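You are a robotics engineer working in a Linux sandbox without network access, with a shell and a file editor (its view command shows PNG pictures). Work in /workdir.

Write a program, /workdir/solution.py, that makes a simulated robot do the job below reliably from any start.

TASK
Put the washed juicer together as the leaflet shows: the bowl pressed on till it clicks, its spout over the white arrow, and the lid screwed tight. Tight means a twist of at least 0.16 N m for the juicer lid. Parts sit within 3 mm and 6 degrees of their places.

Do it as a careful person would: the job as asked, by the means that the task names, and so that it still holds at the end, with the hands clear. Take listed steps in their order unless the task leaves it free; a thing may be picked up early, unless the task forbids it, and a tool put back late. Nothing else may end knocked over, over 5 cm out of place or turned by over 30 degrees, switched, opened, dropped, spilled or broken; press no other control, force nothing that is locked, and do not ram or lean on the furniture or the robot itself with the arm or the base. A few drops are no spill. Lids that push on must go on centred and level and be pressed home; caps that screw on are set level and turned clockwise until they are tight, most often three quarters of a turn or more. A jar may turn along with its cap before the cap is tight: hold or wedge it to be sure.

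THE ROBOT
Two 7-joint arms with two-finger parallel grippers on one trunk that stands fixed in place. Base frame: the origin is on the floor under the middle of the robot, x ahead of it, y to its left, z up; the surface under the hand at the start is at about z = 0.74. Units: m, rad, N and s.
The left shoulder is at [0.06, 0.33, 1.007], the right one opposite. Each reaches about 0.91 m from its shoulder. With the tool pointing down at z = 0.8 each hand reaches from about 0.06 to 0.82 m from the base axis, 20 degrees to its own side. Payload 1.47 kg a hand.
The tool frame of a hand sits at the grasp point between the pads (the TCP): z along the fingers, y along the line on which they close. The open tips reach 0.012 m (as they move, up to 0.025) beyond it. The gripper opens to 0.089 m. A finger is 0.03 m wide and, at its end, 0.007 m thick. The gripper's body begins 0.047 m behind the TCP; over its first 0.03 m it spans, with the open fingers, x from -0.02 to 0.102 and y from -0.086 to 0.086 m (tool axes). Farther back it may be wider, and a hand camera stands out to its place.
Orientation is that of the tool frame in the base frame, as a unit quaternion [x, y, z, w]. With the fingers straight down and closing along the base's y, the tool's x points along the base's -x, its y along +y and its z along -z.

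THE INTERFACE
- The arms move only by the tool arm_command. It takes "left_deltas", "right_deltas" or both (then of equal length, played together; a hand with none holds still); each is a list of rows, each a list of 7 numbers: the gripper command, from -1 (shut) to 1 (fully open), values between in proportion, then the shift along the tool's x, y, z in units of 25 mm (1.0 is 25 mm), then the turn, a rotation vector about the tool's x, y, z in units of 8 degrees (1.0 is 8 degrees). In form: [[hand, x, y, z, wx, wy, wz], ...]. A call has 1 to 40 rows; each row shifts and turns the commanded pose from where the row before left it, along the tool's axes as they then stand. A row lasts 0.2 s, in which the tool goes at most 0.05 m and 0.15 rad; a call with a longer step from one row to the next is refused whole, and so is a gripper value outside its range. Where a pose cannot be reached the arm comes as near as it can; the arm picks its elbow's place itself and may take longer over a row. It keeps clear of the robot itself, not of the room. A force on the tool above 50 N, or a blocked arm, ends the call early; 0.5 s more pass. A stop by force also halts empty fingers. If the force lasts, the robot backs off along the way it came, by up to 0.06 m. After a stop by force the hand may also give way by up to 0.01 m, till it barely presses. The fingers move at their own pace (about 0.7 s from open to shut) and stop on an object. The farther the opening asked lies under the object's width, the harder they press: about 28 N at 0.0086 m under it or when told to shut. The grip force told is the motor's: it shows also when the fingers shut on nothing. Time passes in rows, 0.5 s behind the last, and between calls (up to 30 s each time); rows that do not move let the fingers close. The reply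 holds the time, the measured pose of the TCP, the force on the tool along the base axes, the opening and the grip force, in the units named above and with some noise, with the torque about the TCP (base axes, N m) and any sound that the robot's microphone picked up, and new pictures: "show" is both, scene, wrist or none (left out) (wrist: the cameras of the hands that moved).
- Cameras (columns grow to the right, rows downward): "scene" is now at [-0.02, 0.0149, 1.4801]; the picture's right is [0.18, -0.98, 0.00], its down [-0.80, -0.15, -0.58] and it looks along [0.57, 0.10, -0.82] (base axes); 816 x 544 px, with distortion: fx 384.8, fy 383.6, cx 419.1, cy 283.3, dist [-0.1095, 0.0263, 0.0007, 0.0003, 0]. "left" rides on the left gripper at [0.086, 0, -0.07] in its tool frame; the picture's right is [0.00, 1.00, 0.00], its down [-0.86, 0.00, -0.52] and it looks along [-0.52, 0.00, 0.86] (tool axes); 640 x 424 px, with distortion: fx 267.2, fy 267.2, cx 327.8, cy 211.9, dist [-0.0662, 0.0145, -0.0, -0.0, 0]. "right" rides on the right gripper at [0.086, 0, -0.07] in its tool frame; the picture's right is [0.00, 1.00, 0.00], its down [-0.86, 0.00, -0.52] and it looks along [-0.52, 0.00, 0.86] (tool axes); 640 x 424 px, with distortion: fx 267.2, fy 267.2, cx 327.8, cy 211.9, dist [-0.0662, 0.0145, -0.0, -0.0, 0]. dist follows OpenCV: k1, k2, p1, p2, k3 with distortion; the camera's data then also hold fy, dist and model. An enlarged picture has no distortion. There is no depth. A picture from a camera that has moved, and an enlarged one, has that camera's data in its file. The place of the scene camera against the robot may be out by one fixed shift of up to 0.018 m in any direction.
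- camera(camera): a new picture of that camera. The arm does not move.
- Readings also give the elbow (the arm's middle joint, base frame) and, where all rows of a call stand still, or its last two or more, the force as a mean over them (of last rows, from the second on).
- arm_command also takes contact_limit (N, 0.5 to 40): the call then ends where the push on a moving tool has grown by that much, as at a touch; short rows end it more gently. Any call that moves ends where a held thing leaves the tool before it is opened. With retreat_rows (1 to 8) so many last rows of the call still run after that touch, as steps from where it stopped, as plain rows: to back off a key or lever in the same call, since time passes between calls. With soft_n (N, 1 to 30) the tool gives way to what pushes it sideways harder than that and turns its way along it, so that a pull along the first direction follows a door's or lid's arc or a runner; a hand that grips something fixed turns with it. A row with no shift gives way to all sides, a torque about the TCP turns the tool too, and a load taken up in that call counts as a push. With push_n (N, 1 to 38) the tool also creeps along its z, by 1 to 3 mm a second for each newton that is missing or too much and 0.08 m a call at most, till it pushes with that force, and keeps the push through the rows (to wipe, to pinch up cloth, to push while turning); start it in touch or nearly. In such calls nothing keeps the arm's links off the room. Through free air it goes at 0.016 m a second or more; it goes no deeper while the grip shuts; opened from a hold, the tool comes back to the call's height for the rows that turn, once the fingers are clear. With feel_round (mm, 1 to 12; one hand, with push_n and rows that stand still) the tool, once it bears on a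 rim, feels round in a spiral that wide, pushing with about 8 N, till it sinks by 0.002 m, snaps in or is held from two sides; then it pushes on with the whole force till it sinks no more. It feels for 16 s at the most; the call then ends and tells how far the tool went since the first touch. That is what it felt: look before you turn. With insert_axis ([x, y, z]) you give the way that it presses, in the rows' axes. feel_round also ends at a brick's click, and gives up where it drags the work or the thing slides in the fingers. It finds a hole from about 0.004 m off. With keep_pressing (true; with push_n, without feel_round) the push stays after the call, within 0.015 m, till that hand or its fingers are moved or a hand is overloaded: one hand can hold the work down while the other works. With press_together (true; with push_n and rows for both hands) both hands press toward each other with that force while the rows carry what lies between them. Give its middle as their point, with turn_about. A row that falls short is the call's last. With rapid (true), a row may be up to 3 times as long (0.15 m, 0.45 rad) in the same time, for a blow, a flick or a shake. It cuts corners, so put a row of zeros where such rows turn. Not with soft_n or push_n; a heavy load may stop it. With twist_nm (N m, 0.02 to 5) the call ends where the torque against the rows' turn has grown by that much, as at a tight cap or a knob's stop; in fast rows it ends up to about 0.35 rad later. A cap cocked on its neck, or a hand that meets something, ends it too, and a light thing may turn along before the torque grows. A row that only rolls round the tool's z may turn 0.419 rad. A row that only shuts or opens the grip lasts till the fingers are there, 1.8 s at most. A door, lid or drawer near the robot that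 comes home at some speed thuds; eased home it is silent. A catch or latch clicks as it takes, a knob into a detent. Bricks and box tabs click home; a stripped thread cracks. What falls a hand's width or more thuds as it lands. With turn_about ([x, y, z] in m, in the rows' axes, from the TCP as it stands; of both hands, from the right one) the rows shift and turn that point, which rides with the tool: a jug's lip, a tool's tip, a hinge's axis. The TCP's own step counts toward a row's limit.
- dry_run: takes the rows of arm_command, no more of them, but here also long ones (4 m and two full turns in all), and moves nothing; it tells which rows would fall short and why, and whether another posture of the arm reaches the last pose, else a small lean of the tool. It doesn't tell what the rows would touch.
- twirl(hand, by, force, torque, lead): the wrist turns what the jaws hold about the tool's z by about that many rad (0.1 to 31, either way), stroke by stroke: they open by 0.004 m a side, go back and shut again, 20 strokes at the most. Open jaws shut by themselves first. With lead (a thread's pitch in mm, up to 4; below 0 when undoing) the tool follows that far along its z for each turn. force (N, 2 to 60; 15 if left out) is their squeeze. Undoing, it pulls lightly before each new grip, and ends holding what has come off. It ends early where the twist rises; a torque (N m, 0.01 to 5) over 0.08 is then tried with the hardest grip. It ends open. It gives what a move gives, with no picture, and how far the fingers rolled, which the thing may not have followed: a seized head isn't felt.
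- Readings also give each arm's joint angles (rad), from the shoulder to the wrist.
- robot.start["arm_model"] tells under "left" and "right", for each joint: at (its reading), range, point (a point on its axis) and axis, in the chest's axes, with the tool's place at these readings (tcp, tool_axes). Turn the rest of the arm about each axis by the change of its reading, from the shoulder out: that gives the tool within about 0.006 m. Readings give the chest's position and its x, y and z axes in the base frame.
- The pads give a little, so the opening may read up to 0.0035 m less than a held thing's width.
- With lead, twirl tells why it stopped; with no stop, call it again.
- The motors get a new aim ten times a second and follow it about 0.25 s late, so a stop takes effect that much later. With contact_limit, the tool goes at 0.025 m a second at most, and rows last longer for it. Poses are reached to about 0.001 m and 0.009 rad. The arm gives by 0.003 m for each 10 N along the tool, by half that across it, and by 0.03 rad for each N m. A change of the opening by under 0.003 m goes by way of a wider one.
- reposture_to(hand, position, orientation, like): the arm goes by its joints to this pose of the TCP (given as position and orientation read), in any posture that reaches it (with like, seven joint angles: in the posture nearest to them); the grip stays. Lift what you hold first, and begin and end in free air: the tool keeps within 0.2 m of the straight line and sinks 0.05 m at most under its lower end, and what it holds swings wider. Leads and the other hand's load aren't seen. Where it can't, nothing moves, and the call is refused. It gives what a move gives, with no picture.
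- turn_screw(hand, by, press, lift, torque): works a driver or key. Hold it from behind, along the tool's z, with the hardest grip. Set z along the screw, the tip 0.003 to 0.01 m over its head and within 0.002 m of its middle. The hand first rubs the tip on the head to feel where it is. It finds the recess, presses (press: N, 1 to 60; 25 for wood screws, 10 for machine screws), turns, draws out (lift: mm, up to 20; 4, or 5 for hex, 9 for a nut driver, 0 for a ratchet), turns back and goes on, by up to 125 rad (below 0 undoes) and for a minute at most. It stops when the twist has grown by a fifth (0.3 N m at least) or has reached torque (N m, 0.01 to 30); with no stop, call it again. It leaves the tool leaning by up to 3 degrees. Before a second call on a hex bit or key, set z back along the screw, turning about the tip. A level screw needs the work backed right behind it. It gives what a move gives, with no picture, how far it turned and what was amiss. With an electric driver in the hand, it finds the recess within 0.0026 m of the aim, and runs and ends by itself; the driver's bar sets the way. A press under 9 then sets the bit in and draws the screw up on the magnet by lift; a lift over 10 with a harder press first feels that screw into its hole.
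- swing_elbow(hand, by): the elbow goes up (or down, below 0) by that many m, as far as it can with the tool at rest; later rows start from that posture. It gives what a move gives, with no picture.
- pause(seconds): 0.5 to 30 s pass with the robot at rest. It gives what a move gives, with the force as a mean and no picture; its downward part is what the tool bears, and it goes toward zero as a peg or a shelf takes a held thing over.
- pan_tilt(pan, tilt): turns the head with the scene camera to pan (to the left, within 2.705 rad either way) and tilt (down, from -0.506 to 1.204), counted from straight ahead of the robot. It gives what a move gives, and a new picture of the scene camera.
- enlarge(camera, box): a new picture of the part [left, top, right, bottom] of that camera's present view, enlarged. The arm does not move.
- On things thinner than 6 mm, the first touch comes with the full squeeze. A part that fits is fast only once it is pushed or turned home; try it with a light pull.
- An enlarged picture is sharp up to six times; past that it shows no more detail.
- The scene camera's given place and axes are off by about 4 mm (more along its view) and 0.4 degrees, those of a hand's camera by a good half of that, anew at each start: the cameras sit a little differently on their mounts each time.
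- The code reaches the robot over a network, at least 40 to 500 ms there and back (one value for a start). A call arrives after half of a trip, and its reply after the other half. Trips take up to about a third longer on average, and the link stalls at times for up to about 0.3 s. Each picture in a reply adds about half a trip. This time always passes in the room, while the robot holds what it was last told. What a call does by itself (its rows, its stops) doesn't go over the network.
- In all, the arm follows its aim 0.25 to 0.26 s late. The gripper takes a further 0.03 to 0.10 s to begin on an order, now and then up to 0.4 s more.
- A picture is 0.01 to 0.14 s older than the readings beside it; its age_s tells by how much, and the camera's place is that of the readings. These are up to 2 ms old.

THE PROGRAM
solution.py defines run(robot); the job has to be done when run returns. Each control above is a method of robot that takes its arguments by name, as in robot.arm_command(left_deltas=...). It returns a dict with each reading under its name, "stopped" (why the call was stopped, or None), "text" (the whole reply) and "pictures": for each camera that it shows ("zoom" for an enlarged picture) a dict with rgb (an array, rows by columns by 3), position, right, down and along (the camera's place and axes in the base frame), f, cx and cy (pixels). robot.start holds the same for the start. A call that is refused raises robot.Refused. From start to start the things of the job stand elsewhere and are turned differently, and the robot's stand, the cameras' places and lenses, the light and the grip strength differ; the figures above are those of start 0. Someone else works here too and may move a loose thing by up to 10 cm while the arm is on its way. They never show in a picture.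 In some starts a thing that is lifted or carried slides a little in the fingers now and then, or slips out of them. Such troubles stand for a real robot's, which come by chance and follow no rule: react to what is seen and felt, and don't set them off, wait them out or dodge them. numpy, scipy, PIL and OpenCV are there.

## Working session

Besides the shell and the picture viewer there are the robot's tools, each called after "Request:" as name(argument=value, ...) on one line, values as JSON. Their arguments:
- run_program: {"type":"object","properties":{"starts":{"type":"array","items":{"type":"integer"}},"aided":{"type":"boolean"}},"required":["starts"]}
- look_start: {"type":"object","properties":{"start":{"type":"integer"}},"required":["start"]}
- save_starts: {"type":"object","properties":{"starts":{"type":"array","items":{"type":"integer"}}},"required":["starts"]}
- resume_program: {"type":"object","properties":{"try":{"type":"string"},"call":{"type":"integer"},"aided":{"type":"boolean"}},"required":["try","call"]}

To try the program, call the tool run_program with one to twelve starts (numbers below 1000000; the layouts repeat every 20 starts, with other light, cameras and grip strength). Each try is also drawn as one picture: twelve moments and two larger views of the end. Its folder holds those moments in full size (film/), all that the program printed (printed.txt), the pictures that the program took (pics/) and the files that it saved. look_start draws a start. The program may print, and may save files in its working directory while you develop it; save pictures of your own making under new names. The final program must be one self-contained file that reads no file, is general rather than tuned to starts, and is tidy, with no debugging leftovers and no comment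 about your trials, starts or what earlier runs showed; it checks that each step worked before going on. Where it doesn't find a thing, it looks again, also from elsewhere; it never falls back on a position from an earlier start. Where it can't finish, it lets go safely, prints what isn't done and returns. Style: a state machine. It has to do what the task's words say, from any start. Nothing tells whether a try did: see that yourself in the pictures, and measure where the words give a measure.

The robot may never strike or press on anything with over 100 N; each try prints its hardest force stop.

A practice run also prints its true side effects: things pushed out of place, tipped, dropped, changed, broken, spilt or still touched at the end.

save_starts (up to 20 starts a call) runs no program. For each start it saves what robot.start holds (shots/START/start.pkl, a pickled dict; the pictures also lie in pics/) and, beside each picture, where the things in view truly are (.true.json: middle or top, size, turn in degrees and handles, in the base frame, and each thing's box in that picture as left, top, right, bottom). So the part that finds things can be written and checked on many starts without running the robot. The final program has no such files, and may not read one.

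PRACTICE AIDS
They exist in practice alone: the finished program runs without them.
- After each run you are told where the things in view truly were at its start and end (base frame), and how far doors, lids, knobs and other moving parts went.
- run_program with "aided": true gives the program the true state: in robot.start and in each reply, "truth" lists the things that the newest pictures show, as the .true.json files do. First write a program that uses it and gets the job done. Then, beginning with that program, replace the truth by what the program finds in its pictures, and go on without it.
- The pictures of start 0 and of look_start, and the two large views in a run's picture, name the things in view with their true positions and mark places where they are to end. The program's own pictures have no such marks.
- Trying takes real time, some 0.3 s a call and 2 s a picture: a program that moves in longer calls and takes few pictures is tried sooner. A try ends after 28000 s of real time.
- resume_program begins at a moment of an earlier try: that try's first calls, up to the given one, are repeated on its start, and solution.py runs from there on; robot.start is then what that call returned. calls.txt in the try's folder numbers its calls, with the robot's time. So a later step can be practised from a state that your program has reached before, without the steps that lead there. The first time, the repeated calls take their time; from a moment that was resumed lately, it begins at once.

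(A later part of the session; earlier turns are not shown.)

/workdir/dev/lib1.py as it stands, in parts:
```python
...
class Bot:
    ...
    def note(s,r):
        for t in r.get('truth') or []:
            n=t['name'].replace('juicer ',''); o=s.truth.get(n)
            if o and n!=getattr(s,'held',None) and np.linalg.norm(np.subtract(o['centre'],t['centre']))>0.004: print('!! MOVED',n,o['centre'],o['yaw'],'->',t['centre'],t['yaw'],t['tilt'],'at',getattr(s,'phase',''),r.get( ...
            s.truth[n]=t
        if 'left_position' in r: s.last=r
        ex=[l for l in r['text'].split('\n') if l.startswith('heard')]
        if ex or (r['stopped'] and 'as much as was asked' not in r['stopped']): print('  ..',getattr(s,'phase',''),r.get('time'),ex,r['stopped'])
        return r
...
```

```bash
cd /workdir; cut -c1-200 runs/015_start7/printed.txt
```

```text
!! MOVED filter seal [0.53, -0.815, 0.76] 90.0 -> [0.53, -0.89, 0.76] 90.0 0 at  7.0
!! MOVED filter seal [0.53, -0.89, 0.76] 90.0 -> [0.53, -0.815, 0.76] 90.0 0 at  None
!! MOVED filter seal [0.53, -0.815, 0.76] 90.0 -> [0.53, -0.89, 0.76] 90.0 0 at  None
!! MOVED filter seal [0.53, -0.89, 0.76] 90.0 -> [0.53, -0.815, 0.76] 90.0 0 at  12.1
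!! MOVED filter seal [0.53, -0.815, 0.76] 90.0 -> [0.53, -0.89, 0.76] 90.0 0 at  22.2
!! MOVED filter seal [0.53, -0.89, 0.76] 90.0 -> [0.53, -0.815, 0.76] 90.0 0 at  None
!! MOVED filter seal [0.53, -0.815, 0.76] 90.0 -> [0.53, -0.89, 0.76] 90.0 0 at  None
!! MOVED filter seal [0.53, -0.89, 0.76] 90.0 -> [0.53, -0.815, 0.76] 90.0 0 at  23.3
!! MOVED filter seal [0.53, -0.815, 0.76] 90.0 -> [0.53, -0.89, 0.76] 90.0 0 at  23.3
!! MOVED filter seal [0.53, -0.89, 0.76] 90.0 -> [0.53, -0.815, 0.76] 90.0 0 at  None
!! MOVED filter seal [0.53, -0.815, 0.76] 90.0 -> [0.53, -0.89, 0.76] 90.0 0 at  None
!! MOVED filter seal [0.53, -0.89, 0.76] 90.0 -> [0.53, -0.815, 0.76] 90.0 0 at  25.2
!! MOVED filter seal [0.53, -0.815, 0.76] 90.0 -> [0.53, -0.89, 0.76] 90.0 0 at  25.2
!! MOVED filter seal [0.53, -0.89, 0.76] 90.0 -> [0.53, -0.815, 0.76] 90.0 0 at  None
!! MOVED filter seal [0.53, -0.815, 0.76] 90.0 -> [0.53, -0.89, 0.76] 90.0 0 at  None
bowl [5.9 0.1] -> [  6.9  -0.9 116.5] tilt 0 yaw -76.0 F [-0.3, -0.5, -2.5] motor [0.57, -0.025] True
!! MOVED filter seal [0.53, -0.89, 0.76] 90.0 -> [0.53, -0.815, 0.76] 90.0 0 at  26.4
!! MOVED filter seal [0.53, -0.815, 0.76] 90.0 -> [0.53, -0.89, 0.76] 90.0 0 at  26.4
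!! MOVED filter seal [0.53, -0.89, 0.76] 90.0 -> [0.53, -0.815, 0.76] 90.0 0 at  None
!! MOVED filter seal [0.53, -0.815, 0.76] 90.0 -> [0.53, -0.89, 0.76] 90.0 0 at  None
!! MOVED filter seal [0.53, -0.89, 0.76] 90.0 -> [0.53, -0.815, 0.76] 90.0 0 at  27.4
!! MOVED filter seal [0.53, -0.815, 0.76] 90.0 -> [0.53, -0.89, 0.76] 90.0 0 at  27.4
!! MOVED filter seal [0.53, -0.89, 0.76] 90.0 -> [0.53, -0.815, 0.76] 90.0 0 at  None
!! MOVED filter seal [0.53, -0.815, 0.76] 90.0 -> [0.53, -0.89, 0.76] 90.0 0 at  None
!! MOVED filter seal [0.53, -0.89, 0.76] 90.0 -> [0.53, -0.815, 0.76] 90.0 0 at  30.7
!! MOVED filter seal [0.53, -0.815, 0.76] 90.0 -> [0.53, -0.89, 0.76] 90.0 0 at  30.7
!! MOVED filter seal [0.53, -0.89, 0.76] 90.0 -> [0.53, -0.815, 0.76] 90.0 0 at  None
!! MOVED filter seal [0.53, -0.815, 0.76] 90.0 -> [0.53, -0.89, 0.76] 90.0 0 at  None
bowl [0.9 5.1] -> [ 0.2  2.8 87.5] tilt 1 yaw -77.0 F [1.1, -4.0, -0.6] motor [0.57, -0.025] True
!! MOVED filter seal [0.53, -0.89, 0.76] 90.0 -> [0.53, -0.815, 0.76] 90.0 0 at  32.0
!! MOVED filter seal [0.53, -0.815, 0.76] 90.0 -> [0.53, -0.89, 0.76] 90.0 0 at  32.0
!! MOVED filter seal [0.53, -0.89, 0.76] 90.0 -> [0.53, -0.815, 0.76] 90.0 0 at  None
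!! MOVED filter seal [0.53, -0.815, 0.76] 90.0 -> [0.53, -0.89, 0.76] 90.0 0 at  None
!! MOVED filter seal [0.53, -0.89, 0.76] 90.0 -> [0.53, -0.815, 0.76] 90.0 0 at  32.9
!! MOVED filter seal [0.53, -0.815, 0.76] 90.0 -> [0.53, -0.89, 0.76] 90.0 0 at  32.9
!! MOVED filter seal [0.53, -0.89, 0.76] 90.0 -> [0.53, -0.815, 0.76] 90.0 0 at  None
!! MOVED filter seal [0.53, -0.815, 0.76] 90.0 -> [0.53, -0.89, 0.76] 90.0 0 at  None
!! MOVED filter seal [0.53, -0.89, 0.76] 90.0 -> [0.53, -0.815, 0.76] 90.0 0 at  35.6
!! MOVED filter seal [0.53, -0.815, 0.76] 90.0 -> [0.53, -0.89, 0.76] 90.0 0 at  35.6
!! MOVED filter seal [0.53, -0.89, 0.76] 90.0 -> [0.53, -0.815, 0.76] 90.0 0 at  None
!! MOVED filter seal [0.53, -0.815, 0.76] 90.0 -> [0.53, -0.89, 0.76] 90.0 0 at  None
bowl [-4.1  0.1] -> [-1.8 -0.2 88.5] tilt 1 yaw -77.0 F [2.0, -0.5, 0.9] motor [0.57, -0.025] False
!! MOVED filter seal [0.53, -0.89, 0.76] 90.0 -> [0.53, -0.815, 0.76] 90.0 0 at  37.1
!! MOVED filter seal [0.53, -0.815, 0.76] 90.0 -> [0.53, -0.89, 0.76] 90.0 0 at  37.1
!! MOVED filter seal [0.53, -0.89, 0.76] 90.0 -> [0.53, -0.815, 0.76] 90.0 0 at  None
!! MOVED filter seal [0.53, -0.815, 0.76] 90.0 -> [0.53, -0.89, 0.76] 90.0 0 at  None
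!! MOVED filter seal [0.53, -0.89, 0.76] 90.0 -> [0.53, -0.815, 0.76] 90.0 0 at  38.2
!! MOVED filter seal [0.53, -0.815, 0.76] 90.0 -> [0.53, -0.89, 0.76] 90.0 0 at  38.2
!! MOVED filter seal [0.53, -0.89, 0.76] 90.0 -> [0.53, -0.815, 0.76] 90.0 0 at  None
!! MOVED filter seal [0.53, -0.815, 0.76] 90.0 -> [0.53, -0.89, 0.76] 90.0 0 at  None
!! MOVED filter seal [0.53, -0.89, 0.76] 90.0 -> [0.53, -0.815, 0.76] 90.0 0 at  41.2
!! MOVED filter seal [0.53, -0.815, 0.76] 90.0 -> [0.53, -0.89, 0.76] 90.0 0 at  41.2
!! MOVED filter seal [0.53, -0.89, 0.76] 90.0 -> [0.53, -0.815, 0.76] 90.0 0 at  None
!! MOVED filter seal [0.53, -0.815, 0.76] 90.0 -> [0.53, -0.89, 0.76] 90.0 0 at  None
bowl [-0.1 -2.9] -> [ 0.9 -1.9 89.5] tilt 1 yaw -76.0 F [0.6, 2.4, -0.7] motor [0.57, -0.025] True
!! MOVED filter seal [0.53, -0.89, 0.76] 90.0 -> [0.53, -0.815, 0.76] 90.0 0 at  42.5
!! MOVED filter seal [0.53, -0.815, 0.76] 90.0 -> [0.53, -0.89, 0.76] 90.0 0 at  42.5
!! MOVED filter seal [0.53, -0.89, 0.76] 90.0 -> [0.53, -0.815, 0.76] 90.0 0 at  None
!! MOVED filter seal [0.53, -0.815, 0.76] 90.0 -> [0.53, -0.89, 0.76] 90.0 0 at  None
!! MOVED filter seal [0.53, -0.89, 0.76] 90.0 -> [0.53, -0.815, 0.76] 90.0 0 at  43.5
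!! MOVED filter seal [0.53, -0.815, 0.76] 90.0 -> [0.53, -0.89, 0.76] 90.0 0 at  43.5
!! MOVED filter seal [0.53, -0.89, 0.76] 90.0 -> [0.53, -0.815, 0.76] 90.0 0 at  None
!! MOVED filter seal [0.53, -0.815, 0.76] 90.0 -> [0.53, -0.89, 0.76] 90.0 0 at  None
!! MOVED filter seal [0.53, -0.89, 0.76] 90.0 -> [0.53, -0.815, 0.76] 90.0 0 at  46.2
!! MOVED filter seal [0.53, -0.815, 0.76] 90.0 -> [0.53, -0.89, 0.76] 90.0 0 at  46.2
!! MOVED filter seal [0.53, -0.89, 0.76] 90.0 -> [0.53, -0.815, 0.76] 90.0 0 at  None
!! MOVED filter seal [0.53, -0.815, 0.76] 90.0 -> [0.53, -0.89, 0.76] 90.0 0 at  None
bowl [2.9 0.1] -> [ 1.9  0.1 87.5] tilt 1 yaw -76.0 F [-1.2, 1.1, -1.5] motor [0.57, -0.025] False
!! MOVED filter seal [0.53, -0.89, 0.76] 90.0 -> [0.53, -0.815, 0.76] 90.0 0 at  47.5
!! MOVED filter seal [0.53, -0.815, 0.76] 90.0 -> [0.53, -0.89, 0.76] 90.0 0 at  47.5
!! MOVED filter seal [0.53, -0.89, 0.76] 90.0 -> [0.53, -0.815, 0.76] 90.0 0 at  None
!! MOVED filter seal [0.53, -0.815, 0.76] 90.0 -> [0.53, -0.89, 0.76] 90.0 0 at  None
!! MOVED filter seal [0.53, -0.89, 0.76] 90.0 -> [0.53, -0.815, 0.76] 90.0 0 at  48.4
!! MOVED filter seal [0.53, -0.815, 0.76] 90.0 -> [0.53, -0.89, 0.76] 90.0 0 at  48.4
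!! MOVED filter seal [0.53, -0.89, 0.76] 90.0 -> [0.53, -0.815, 0.76] 90.0 0 at  None
!! MOVED filter seal [0.53, -0.815, 0.76] 90.0 -> [0.53, -0.89, 0.76] 90.0 0 at  None
!! MOVED filter seal [0.53, -0.89, 0.76] 90.0 -> [0.53, -0.815, 0.76] 90.0 0 at  51.7
!! MOVED filter seal [0.53, -0.815, 0.76] 90.0 -> [0.53, -0.89, 0.76] 90.0 0 at  51.7
  ..  51.7 ['heard: snap'] stopped in row 11 (left hand): the force on the tool changed by as much as was asked; the commanded pose now lies on the row's line, as far along as the tool got
!! MOVED filter seal [0.53, -0.89, 0.76] 90.0 -> [0.53, -0.815, 0.76] 90.0 0 at  None
!! MOVED filter seal [0.53, -0.815, 0.76] 90.0 -> [0.53, -0.89, 0.76] 90.0 0 at  None
bowl [-0.1  0.1] -> [ 0.9  1.1 85.5] tilt 0 yaw -76.0 F [-1.6, 2.4, -0.3] motor [0.57, -0.025] True
!! MOVED filter seal [0.53, -0.89, 0.76] 90.0 -> [0.53, -0.815, 0.76] 90.0 0 at  54.0
!! MOVED filter seal [0.53, -0.815, 0.76] 90.0 -> [0.53, -0.89, 0.76] 90.0 0 at  54.0
!! MOVED filter seal [0.53, -0.89, 0.76] 90.0 -> [0.53, -0.815, 0.76] 90.0 0 at  None
!! MOVED filter seal [0.53, -0.815, 0.76] 90.0 -> [0.53, -0.89, 0.76] 90.0 0 at  None
   pushed [ 0.9  1.1 85.5] tilt 0 yaw -76.0 F [-4.8, 5.6, 13.4] T [0.07, 0.16, 0.01] -90.0 None
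!! MOVED filter seal [0.53, -0.89, 0.76] 90.0 -> [0.53, -0.815, 0.76] 90.0 0 at  55.5
!! MOVED filter seal [0.53, -0.815, 0.76] 90.0 -> [0.53, -0.89, 0.76] 90.0 0 at  55.5
  ..  55.5 [] stopped in row 3 (left hand): the torque grew by the amount asked; the commanded pose is now the measured one
!! MOVED filter seal [0.53, -0.89, 0.76] 90.0 -> [0.53, -0.815, 0.76] 90.0 0 at  None
!! MOVED filter seal [0.53, -0.815, 0.76] 90.0 -> [0.53, -0.89, 0.76] 90.0 0 at  None
   turned [ 0.9  1.1 85.5] tilt 0 yaw -76.0 F [-0.7, 0.6, 0.4] T [-0.03, 0.03, 0.26] -90.0 stopped in row 3 (left hand): the torque grew by the amount asked; the commanded pose is now the measured one
!! MOVED filter seal [0.53, -0.89, 0.76] 90.0 -> [0.53, -0.815, 0.76] 90.0 0 at  57.8
!! MOVED filter seal [0.53, -0.815, 0.76] 90.0 -> [0.53, -0.89, 0.76] 90.0 0 at  57.8
!! MOVED filter seal [0.53, -0.89, 0.76] 90.0 -> [0.53, -0.815, 0.76] 90.0 0 at  None
!! MOVED filter seal [0.53, -0.815, 0.76] 90.0 -> [0.53, -0.89, 0.76] 90.0 0 at  None
   pushed [ 0.9  1.1 85.5] tilt 0 yaw -76.0 F [-4.7, 5.2, 12.7] T [0.07, 0.16, 0.32] -90.0 None
!! MOVED filter seal [0.53, -0.89, 0.76] 90.0 -> [0.53, -0.815, 0.76] 90.0 0 at  59.0
!! MOVED filter seal [0.53, -0.815, 0.76] 90.0 -> [0.53, -0.89, 0.76] 90.0 0 at  59.0
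!! MOVED filter seal [0.53, -0.89, 0.76] 90.0 -> [0.53, -0.815, 0.76] 90.0 0 at  None
!! MOVED filter seal [0.53, -0.815, 0.76] 90.0 -> [0.53, -0.89, 0.76] 90.0 0 at  None
   pulled [ 0.9  1.1 85.5] tilt 0 yaw -76.0 F [-0.4, -1.8, -1.7] T [0.03, 0.04, 0.32] -90.0 stopped in row 2 (left hand): the force on the tool changed by as much as was asked; the commanded pose now 
!! MOVED filter seal [0.53, -0.89, 0.76] 90.0 -> [0.53, -0.815, 0.76] 90.0 0 at  61.3
!! MOVED filter seal [0.53, -0.815, 0.76] 90.0 -> [0.53, -0.89, 0.76] 90.0 0 at  61.3
!! MOVED filter seal [0.53, -0.89, 0.76] 90.0 -> [0.53, -0.815, 0.76] 90.0 0 at  None
!! MOVED filter seal [0.53, -0.815, 0.76] 90.0 -> [0.53, -0.89, 0.76] 90.0 0 at  None
   pushed [ 0.9  1.1 84.5] tilt 0 yaw -76.0 F [-6.5, 5.0, 12.5] T [0.1, 0.17, 0.34] -90.0 None
!! MOVED filter seal [0.53, -0.89, 0.76] 90.0 -> [0.53, -0.815, 0.76] 90.0 0 at  63.2
!! MOVED filter seal [0.53, -0.815, 0.76] 90.0 -> [0.53, -0.89, 0.76] 90.0 0 at  63.2
!! MOVED filter seal [0.53, -0.89, 0.76] 90.0 -> [0.53, -0.815, 0.76] 90.0 0 at  64.2
!! MOVED filter seal [0.53, -0.815, 0.76] 90.0 -> [0.53, -0.89, 0.76] 90.0 0 at  64.2
!! MOVED filter seal [0.53, -0.89, 0.76] 90.0 -> [0.53, -0.815, 0.76] 90.0 0 at  None
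!! MOVED filter seal [0.53, -0.815, 0.76] 90.0 -> [0.53, -0.89, 0.76] 90.0 0 at  None
   end [ 0.9  1.1 85.5] tilt 0 yaw -76.0 F [0.8, 0.0, -0.2] T [0.02, 0.01, 0.02] -90.0 None
!! MOVED filter seal [0.53, -0.89, 0.76] 90.0 -> [0.53, -0.815, 0.76] 90.0 0 at  70.6
!! MOVED filter seal [0.53, -0.815, 0.76] 90.0 -> [0.53, -0.89, 0.76] 90.0 0 at  70.6
!! MOVED filter seal [0.53, -0.89, 0.76] 90.0 -> [0.53, -0.815, 0.76] 90.0 0 at  71.6
!! MOVED filter seal [0.53, -0.815, 0.76] 90.0 -> [0.53, -0.89, 0.76] 90.0 0 at  71.6
!! MOVED filter seal [0.53, -0.89, 0.76] 90.0 -> [0.53, -0.815, 0.76] 90.0 0 at  None
!! MOVED filter seal [0.53, -0.815, 0.76] 90.0 -> [0.53, -0.89, 0.76] 90.0 0 at  None
sieve [8. 1.] -> [  6.   1. 105.] tilt 1 yaw 58.0 F [-0.2, 0.4, -0.4] motor [0.57, -0.025] True
sieve [0. 5.] -> [  0.   5. 104.] tilt 1 yaw 58.0 F [-0.2, 0.0, 0.1] motor [0.57, -0.025] True
sieve [-4.  1.] -> [ -3.   1. 104.] tilt 1 yaw 58.0 F [1.5, 0.7, 0.2] motor [0.57, -0.025] True
sieve [ 0. -4.] -> [  1.  -2. 105.] tilt 1 yaw 57.0 F [0.6, -0.7, -0.6] motor [0.57, -0.025] True
sieve [ 2. -1.] -> [ 1.  1. 99.] tilt 1 yaw 58.0 F [-0.6, -0.3, -1.2] motor [0.57, -0.025] True
sieve [ 0. -1.] -> [ 0.  0. 99.] tilt 0 yaw 58.0 F [0.2, -0.4, 0.3] motor [0.57, -0.025] True
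   end [ 0.  0. 99.] tilt 0 yaw 58.0 F [0.8, -0.1, 0.0] T [-0.02, 0.02, 0.02] -90.0 None
!! MOVED filter seal [0.53, -0.89, 0.76] 90.0 -> [0.53, -0.815, 0.76] 90.0 0 at  125.5
!! MOVED filter seal [0.53, -0.815, 0.76] 90.0 -> [0.53, -0.89, 0.76] 90.0 0 at  125.5
!! MOVED filter seal [0.53, -0.89, 0.76] 90.0 -> [0.53, -0.815, 0.76] 90.0 0 at  126.5
!! MOVED filter seal [0.53, -0.815, 0.76] 90.0 -> [0.53, -0.89, 0.76] 90.0 0 at  126.5
!! MOVED filter seal [0.53, -0.89, 0.76] 90.0 -> [0.53, -0.815, 0.76] 90.0 0 at  None
!! MOVED filter seal [0.53, -0.815, 0.76] 90.0 -> [0.53, -0.89, 0.76] 90.0 0 at  None
auger [7. 0.] -> [  8.    0.  125.5] tilt 0 yaw -46.0 F [-0.8, 0.5, 0.8] motor [0.57, -0.025] True
auger [0. 5.] -> [  1.    6.  125.5] tilt 1 yaw -46.0 F [0.2, -1.1, -0.2] motor [0.57, -0.025] True
auger [-3. -1.] -> [ -3.    1.  123.5] tilt 0 yaw -46.0 F [1.1, -0.5, 0.1] motor [0.57, -0.025] True
auger [ 0. -3.] -> [  0.   -1.  120.5] tilt 1 yaw -46.0 F [1.5, 3.2, -3.7] motor [0.57, -0.025] True
auger [ 2. -1.] -> [  2.    0.  122.5] tilt 0 yaw -46.0 F [-1.2, -0.6, -0.5] motor [0.57, -0.025] True
auger [0. 0.] -> [  1.    0.  119.5] tilt 1 yaw -46.0 F [1.5, 0.8, -3.1] motor [0.57, -0.025] True
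   turned [  0.    0.  104.5] tilt 1 yaw -14.0 F [-2.2, -1.6, 2.4] T [0.02, -0.06, -0.07] -90.0 None
   end [  0.    0.  104.5] tilt 0 yaw -15.0 F [0.4, -0.3, -0.7] T [0.03, -0.01, 0.0] -90.0 None
!! MOVED filter seal [0.53, -0.89, 0.76] 90.0 -> [0.53, -0.815, 0.76] 90.0 0 at  184.8
!! MOVED filter seal [0.53, -0.815, 0.76] 90.0 -> [0.53, -0.89, 0.76] 90.0 0 at  184.8
!! MOVED filter seal [0.53, -0.89, 0.76] 90.0 -> [0.53, -0.815, 0.76] 90.0 0 at  185.8
!! MOVED filter seal [0.53, -0.815, 0.76] 90.0 -> [0.53, -0.89, 0.76] 90.0 0 at  185.8
!! MOVED filter seal [0.53, -0.89, 0.76] 90.0 -> [0.53, -0.815, 0.76] 90.0 0 at  None
!! MOVED filter seal [0.53, -0.815, 0.76] 90.0 -> [0.53, -0.89, 0.76] 90.0 0 at  None
!! MOVED filter seal [0.53, -0.89, 0.76] 90.0 -> [0.53, -0.815, 0.76] 90.0 0 at  190.3
!! MOVED filter seal [0.53, -0.815, 0.76] 90.0 -> [0.53, -0.89, 0.76] 90.0 0 at  190.3
!! MOVED filter seal [0.53, -0.89, 0.76] 90.0 -> [0.53, -0.815, 0.76] 90.0 0 at  None
!! MOVED filter seal [0.53, -0.815, 0.76] 90.0 -> [0.53, -0.89, 0.76] 90.0 0 at  None
!! MOVED filter seal [0.53, -0.89, 0.76] 90.0 -> [0.53, -0.815, 0.76] 90.0 0 at  193.6
!! MOVED filter seal [0.53, -0.815, 0.76] 90.0 -> [0.53, -0.89, 0.76] 90.0 0 at  193.6
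!! MOVED filter seal [0.53, -0.89, 0.76] 90.0 -> [0.53, -0.815, 0.76] 90.0 0 at  None
!! MOVED filter seal [0.53, -0.815, 0.76] 90.0 -> [0.53, -0.89, 0.76] 90.0 0 at  None
!! MOVED filter seal [0.53, -0.89, 0.76] 90.0 -> [0.53, -0.815, 0.76] 90.0 0 at  194.9
!! MOVED filter seal [0.53, -0.815, 0.76] 90.0 -> [0.53, -0.89, 0.76] 90.0 0 at  194.9
!! MOVED filter seal [0.53, -0.89, 0.76] 90.0 -> [0.53, -0.815, 0.76] 90.0 0 at  198.8
!! MOVED filter seal [0.53, -0.815, 0.76] 90.0 -> [0.53, -0.89, 0.76] 90.0 0 at  198.8
!! MOVED filter seal [0.53, -0.89, 0.76] 90.0 -> [0.53, -0.815, 0.76] 90.0 0 at  None
!! MOVED filter seal [0.53, -0.815, 0.76] 90.0 -> [0.53, -0.89, 0.76] 90.0 0 at  None
!! MOVED filter seal [0.53, -0.89, 0.76] 90.0 -> [0.53, -0.815, 0.76] 90.0 0 at  199.8
!! MOVED filter seal [0.53, -0.815, 0.76] 90.0 -> [0.53, -0.89, 0.76] 90.0 0 at  199.8
!! MOVED filter seal [0.53, -0.89, 0.76] 90.0 -> [0.53, -0.815, 0.76] 90.0 0 at  None
!! MOVED filter seal [0.53, -0.815, 0.76] 90.0 -> [0.53, -0.89, 0.76] 90.0 0 at  None
!! MOVED filter seal [0.53, -0.89, 0.76] 90.0 -> [0.53, -0.815, 0.76] 90.0 0 at  202.2
!! MOVED filter seal [0.53, -0.815, 0.76] 90.0 -> [0.53, -0.89, 0.76] 90.0 0 at  202.2
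!! MOVED filter seal [0.53, -0.89, 0.76] 90.0 -> [0.53, -0.815, 0.76] 90.0 0 at  None
!! MOVED filter seal [0.53, -0.815, 0.76] 90.0 -> [0.53, -0.89, 0.76] 90.0 0 at  None
lid [7. 0.] -> [  6.   0. 150.] tilt 1 yaw -76.0 F [-0.1, -0.5, 0.0] motor [0.57, -0.025] True
!! MOVED filter seal [0.53, -0.89, 0.76] 90.0 -> [0.53, -0.815, 0.76] 90.0 0 at  203.3
!! MOVED filter seal [0.53, -0.815, 0.76] 90.0 -> [0.53, -0.89, 0.76] 90.0 0 at  203.3
!! MOVED filter seal [0.53, -0.89, 0.76] 90.0 -> [0.53, -0.815, 0.76] 90.0 0 at  None
!! MOVED filter seal [0.53, -0.815, 0.76] 90.0 -> [0.53, -0.89, 0.76] 90.0 0 at  None
!! MOVED filter seal [0.53, -0.89, 0.76] 90.0 -> [0.53, -0.815, 0.76] 90.0 0 at  204.3
!! MOVED filter seal [0.53, -0.815, 0.76] 90.0 -> [0.53, -0.89, 0.76] 90.0 0 at  204.3
!! MOVED filter seal [0.53, -0.89, 0.76] 90.0 -> [0.53, -0.815, 0.76] 90.0 0 at  None
!! MOVED filter seal [0.53, -0.815, 0.76] 90.0 -> [0.53, -0.89, 0.76] 90.0 0 at  None
!! MOVED filter seal [0.53, -0.89, 0.76] 90.0 -> [0.53, -0.815, 0.76] 90.0 0 at  206.8
!! MOVED filter seal [0.53, -0.815, 0.76] 90.0 -> [0.53, -0.89, 0.76] 90.0 0 at  206.8
!! MOVED filter seal [0.53, -0.89, 0.76] 90.0 -> [0.53, -0.815, 0.76] 90.0 0 at  None
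!! MOVED filter seal [0.53, -0.815, 0.76] 90.0 -> [0.53, -0.89, 0.76] 90.0 0 at  None
lid [1. 5.] -> [  2.   5. 150.] tilt 1 yaw -76.0 F [0.5, 0.2, -0.6] motor [0.57, -0.025] True
!! MOVED filter seal [0.53, -0.89, 0.76] 90.0 -> [0.53, -0.815, 0.76] 90.0 0 at  207.9
!! MOVED filter seal [0.53, -0.815, 0.76] 90.0 -> [0.53, -0.89, 0.76] 90.0 0 at  207.9
!! MOVED filter seal [0.53, -0.89, 0.76] 90.0 -> [0.53, -0.815, 0.76] 90.0 0 at  None
!! MOVED filter seal [0.53, -0.815, 0.76] 90.0 -> [0.53, -0.89, 0.76] 90.0 0 at  None
!! MOVED filter seal [0.53, -0.89, 0.76] 90.0 -> [0.53, -0.815, 0.76] 90.0 0 at  208.8
!! MOVED filter seal [0.53, -0.815, 0.76] 90.0 -> [0.53, -0.89, 0.76] 90.0 0 at  208.8
!! MOVED filter seal [0.53, -0.89, 0.76] 90.0 -> [0.53, -0.815, 0.76] 90.0 0 at  None
!! MOVED filter seal [0.53, -0.815, 0.76] 90.0 -> [0.53, -0.89, 0.76] 90.0 0 at  None
!! MOVED filter seal [0.53, -0.89, 0.76] 90.0 -> [0.53, -0.815, 0.76] 90.0 0 at  211.4
!! MOVED filter seal [0.53, -0.815, 0.76] 90.0 -> [0.53, -0.89, 0.76] 90.0 0 at  211.4
!! MOVED filter seal [0.53, -0.89, 0.76] 90.0 -> [0.53, -0.815, 0.76] 90.0 0 at  None
!! MOVED filter seal [0.53, -0.815, 0.76] 90.0 -> [0.53, -0.89, 0.76] 90.0 0 at  None
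lid [-4. -1.] -> [ -4.  -1. 150.] tilt 0 yaw -76.0 F [0.4, -0.6, 0.5] motor [0.57, -0.025] True
!! MOVED filter seal [0.53, -0.89, 0.76] 90.0 -> [0.53, -0.815, 0.76] 90.0 0 at  212.5
!! MOVED filter seal [0.53, -0.815, 0.76] 90.0 -> [0.53, -0.89, 0.76] 90.0 0 at  212.5
!! MOVED filter seal [0.53, -0.89, 0.76] 90.0 -> [0.53, -0.815, 0.76] 90.0 0 at  None
!! MOVED filter seal [0.53, -0.815, 0.76] 90.0 -> [0.53, -0.89, 0.76] 90.0 0 at  None
!! MOVED filter seal [0.53, -0.89, 0.76] 90.0 -> [0.53, -0.815, 0.76] 90.0 0 at  213.4
!! MOVED filter seal [0.53, -0.815, 0.76] 90.0 -> [0.53, -0.89, 0.76] 90.0 0 at  213.4
!! MOVED filter seal [0.53, -0.89, 0.76] 90.0 -> [0.53, -0.815, 0.76] 90.0 0 at  None
!! MOVED filter seal [0.53, -0.815, 0.76] 90.0 -> [0.53, -0.89, 0.76] 90.0 0 at  None
!! MOVED filter seal [0.53, -0.89, 0.76] 90.0 -> [0.53, -0.815, 0.76] 90.0 0 at  215.9
!! MOVED filter seal [0.53, -0.815, 0.76] 90.0 -> [0.53, -0.89, 0.76] 90.0 0 at  215.9
!! MOVED filter seal [0.53, -0.89, 0.76] 90.0 -> [0.53, -0.815, 0.76] 90.0 0 at  None
!! MOVED filter seal [0.53, -0.815, 0.76] 90.0 -> [0.53, -0.89, 0.76] 90.0 0 at  None
lid [ 0. -3.] -> [  0.  -4. 149.] tilt 0 yaw -76.0 F [0.2, -0.3, 0.5] motor [0.57, -0.025] True
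!! MOVED filter seal [0.53, -0.89, 0.76] 90.0 -> [0.53, -0.815, 0.76] 90.0 0 at  217.0
!! MOVED filter seal [0.53, -0.815, 0.76] 90.0 -> [0.53, -0.89, 0.76] 90.0 0 at  217.0
!! MOVED filter seal [0.53, -0.89, 0.76] 90.0 -> [0.53, -0.815, 0.76] 90.0 0 at  None
!! MOVED filter seal [0.53, -0.815, 0.76] 90.0 -> [0.53, -0.89, 0.76] 90.0 0 at  None
!! MOVED filter seal [0.53, -0.89, 0.76] 90.0 -> [0.53, -0.815, 0.76] 90.0 0 at  217.9
!! MOVED filter seal [0.53, -0.815, 0.76] 90.0 -> [0.53, -0.89, 0.76] 90.0 0 at  217.9
!! MOVED filter seal [0.53, -0.89, 0.76] 90.0 -> [0.53, -0.815, 0.76] 90.0 0 at  None
!! MOVED filter seal [0.53, -0.815, 0.76] 90.0 -> [0.53, -0.89, 0.76] 90.0 0 at  None
!! MOVED filter seal [0.53, -0.89, 0.76] 90.0 -> [0.53, -0.815, 0.76] 90.0 0 at  220.6
!! MOVED filter seal [0.53, -0.815, 0.76] 90.0 -> [0.53, -0.89, 0.76] 90.0 0 at  220.6
!! MOVED filter seal [0.53, -0.89, 0.76] 90.0 -> [0.53, -0.815, 0.76] 90.0 0 at  None
!! MOVED filter seal [0.53, -0.815, 0.76] 90.0 -> [0.53, -0.89, 0.76] 90.0 0 at  None
lid [2. 0.] -> [  2.   0. 147.] tilt 2 yaw -76.0 F [-1.6, -0.5, 0.4] motor [0.57, -0.025] True
!! MOVED filter seal [0.53, -0.89, 0.76] 90.0 -> [0.53, -0.815, 0.76] 90.0 0 at  221.7
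!! MOVED filter seal [0.53, -0.815, 0.76] 90.0 -> [0.53, -0.89, 0.76] 90.0 0 at  221.7
!! MOVED filter seal [0.53, -0.89, 0.76] 90.0 -> [0.53, -0.815, 0.76] 90.0 0 at  None
!! MOVED filter seal [0.53, -0.815, 0.76] 90.0 -> [0.53, -0.89, 0.76] 90.0 0 at  None
!! MOVED filter seal [0.53, -0.89, 0.76] 90.0 -> [0.53, -0.815, 0.76] 90.0 0 at  222.6
!! MOVED filter seal [0.53, -0.815, 0.76] 90.0 -> [0.53, -0.89, 0.76] 90.0 0 at  222.6
!! MOVED filter seal [0.53, -0.89, 0.76] 90.0 -> [0.53, -0.815, 0.76] 90.0 0 at  None
!! MOVED filter seal [0.53, -0.815, 0.76] 90.0 -> [0.53, -0.89, 0.76] 90.0 0 at  None
!! MOVED filter seal [0.53, -0.89, 0.76] 90.0 -> [0.53, -0.815, 0.76] 90.0 0 at  225.2
!! MOVED filter seal [0.53, -0.815, 0.76] 90.0 -> [0.53, -0.89, 0.76] 90.0 0 at  225.2
!! MOVED filter seal [0.53, -0.89, 0.76] 90.0 -> [0.53, -0.815, 0.76] 90.0 0 at  None
!! MOVED filter seal [0.53, -0.815, 0.76] 90.0 -> [0.53, -0.89, 0.76] 90.0 0 at  None
lid [1. 0.] -> [  0.   0. 146.] tilt 0 yaw -76.0 F [-0.9, 0.2, -1.6] motor [0.57, -0.025] True
!! MOVED filter seal [0.53, -0.89, 0.76] 90.0 -> [0.53, -0.815, 0.76] 90.0 0 at  226.3
!! MOVED filter seal [0.53, -0.815, 0.76] 90.0 -> [0.53, -0.89, 0.76] 90.0 0 at  226.3
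!! MOVED filter seal [0.53, -0.89, 0.76] 90.0 -> [0.53, -0.815, 0.76] 90.0 0 at  227.4
!! MOVED filter seal [0.53, -0.815, 0.76] 90.0 -> [0.53, -0.89, 0.76] 90.0 0 at  227.4
!! MOVED filter seal [0.53, -0.89, 0.76] 90.0 -> [0.53, -0.815, 0.76] 90.0 0 at  None
!! MOVED filter seal [0.53, -0.815, 0.76] 90.0 -> [0.53, -0.89, 0.76] 90.0 0 at  None
   end [  0.   0. 146.] tilt 0 yaw -76.0 F [-0.1, 0.4, 0.9] T [-0.01, -0.01, 0.0] -90.0 None
!! MOVED filter seal [0.53, -0.89, 0.76] 90.0 -> [0.53, -0.815, 0.76] 90.0 0 at  233.2
!! MOVED filter seal [0.53, -0.815, 0.76] 90.0 -> [0.53, -0.89, 0.76] 90.0 0 at  233.2
!! MOVED filter seal [0.53, -0.89, 0.76] 90.0 -> [0.53, -0.815, 0.76] 90.0 0 at  234.1
!! MOVED filter seal [0.53, -0.815, 0.76] 90.0 -> [0.53, -0.89, 0.76] 90.0 0 at  234.1
!! MOVED filter seal [0.53, -0.89, 0.76] 90.0 -> [0.53, -0.815, 0.76] 90.0 0 at  None
!! MOVED filter seal [0.53, -0.815, 0.76] 90.0 -> [0.53, -0.89, 0.76] 90.0 0 at  None
pusher [ 7. -1.] -> [  8.   -1.  230.5] tilt 0 yaw 104.0 F [0.2, -1.0, -0.1] motor [0.57, -0.025] True
pusher [0. 5.] -> [ -1.    5.  230.5] tilt 0 yaw 104.0 F [-0.9, -1.2, -0.9] motor [0.57, -0.025] True
pusher [-3.  0.] -> [ -2.    0.  225.5] tilt 0 yaw 104.0 F [3.0, -0.8, -0.4] motor [0.57, -0.025] True
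pusher [ 1. -3.] -> [  0.   -1.  180.5] tilt 0 yaw 104.0 F [1.3, 2.6, -0.4] motor [0.57, -0.025] True
pusher [2. 1.] -> [  0.    0.  180.5] tilt 0 yaw 104.0 F [-0.3, 0.3, 1.0] motor [0.57, -0.025] True
pusher [0. 0.] -> [  0.    0.  180.5] tilt 0 yaw 104.0 F [0.3, -0.5, 1.0] motor [0.57, -0.025] True
   end [  0.   -1.  180.5] tilt 0 yaw 104.0 F [0.5, 1.1, 0.8] T [0.04, -0.02, 0.0] -90.0 None
!! MOVED filter seal [0.53, -0.89, 0.76] 90.0 -> [0.53, -0.815, 0.76] 90.0 0 at  281.5
!! MOVED filter seal [0.53, -0.815, 0.76] 90.0 -> [0.53, -0.89, 0.76] 90.0 0 at  281.5
!! MOVED filter seal [0.53, -0.89, 0.76] 90.0 -> [0.53, -0.815, 0.76] 90.0 0 at  282.4
!! MOVED filter seal [0.53, -0.815, 0.76] 90.0 -> [0.53, -0.89, 0.76] 90.0 0 at  282.4
!! MOVED filter seal [0.53, -0.89, 0.76] 90.0 -> [0.53, -0.815, 0.76] 90.0 0 at  None
!! MOVED filter seal [0.53, -0.815, 0.76] 90.0 -> [0.53, -0.89, 0.76] 90.0 0 at  None
```

```bash
cd /workdir; sed -i "s/if o and n!=getattr/if o and n in PARTS and n!=getattr/" dev/lib1.py; python - <<'E'
import cv2,numpy as np,glob
fs=['runs/011_start31/pics/004_scene.png','runs/011_start35/pics/004_scene.png','runs/011_start26/pics/004_scene.png','runs/011_start31/pics/007_left.png','runs/011_start35/pics/007_left.png','runs/011_start22/pics/016_left.png']
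rows=[]
for f in fs:
    g=glob.glob(f.replace('left','*')); im=cv2.imread(g[0])
    if 'scene' in f: im=cv2.resize(im[130:370,280:640],(636,424),interpolation=cv2.INTER_CUBIC)
    im=im[:,:636]
    L=np.log(cv2.GaussianBlur(im[...,::-1].astype(np.float32),(0,0),1)+10)
    green=L[...,1]-(L[...,0]+L[...,2])/2; warm=(L[...,0]-L[...,2])/2
    a=cv2.applyColorMap(np.clip((green+0.1)/0.35*255,0,255).astype(np.uint8),cv2.COLORMAP_JET)
    b=cv2.applyColorMap(np.clip((warm+0.2)/0.7*255,0,255).astype(np.uint8),cv2.COLORMAP_JET)
    rows.append(cv2.resize(np.hstack([im,a,b]),None,fx=.75,fy=.75,interpolation=cv2.INTER_AREA))
cv2.imwrite('/tmp/m.png',np.vstack(rows))
E
```

```text
Traceback (most recent call last):
  File "<stdin>", line 5, in <module>
IndexError: list index out of range
```

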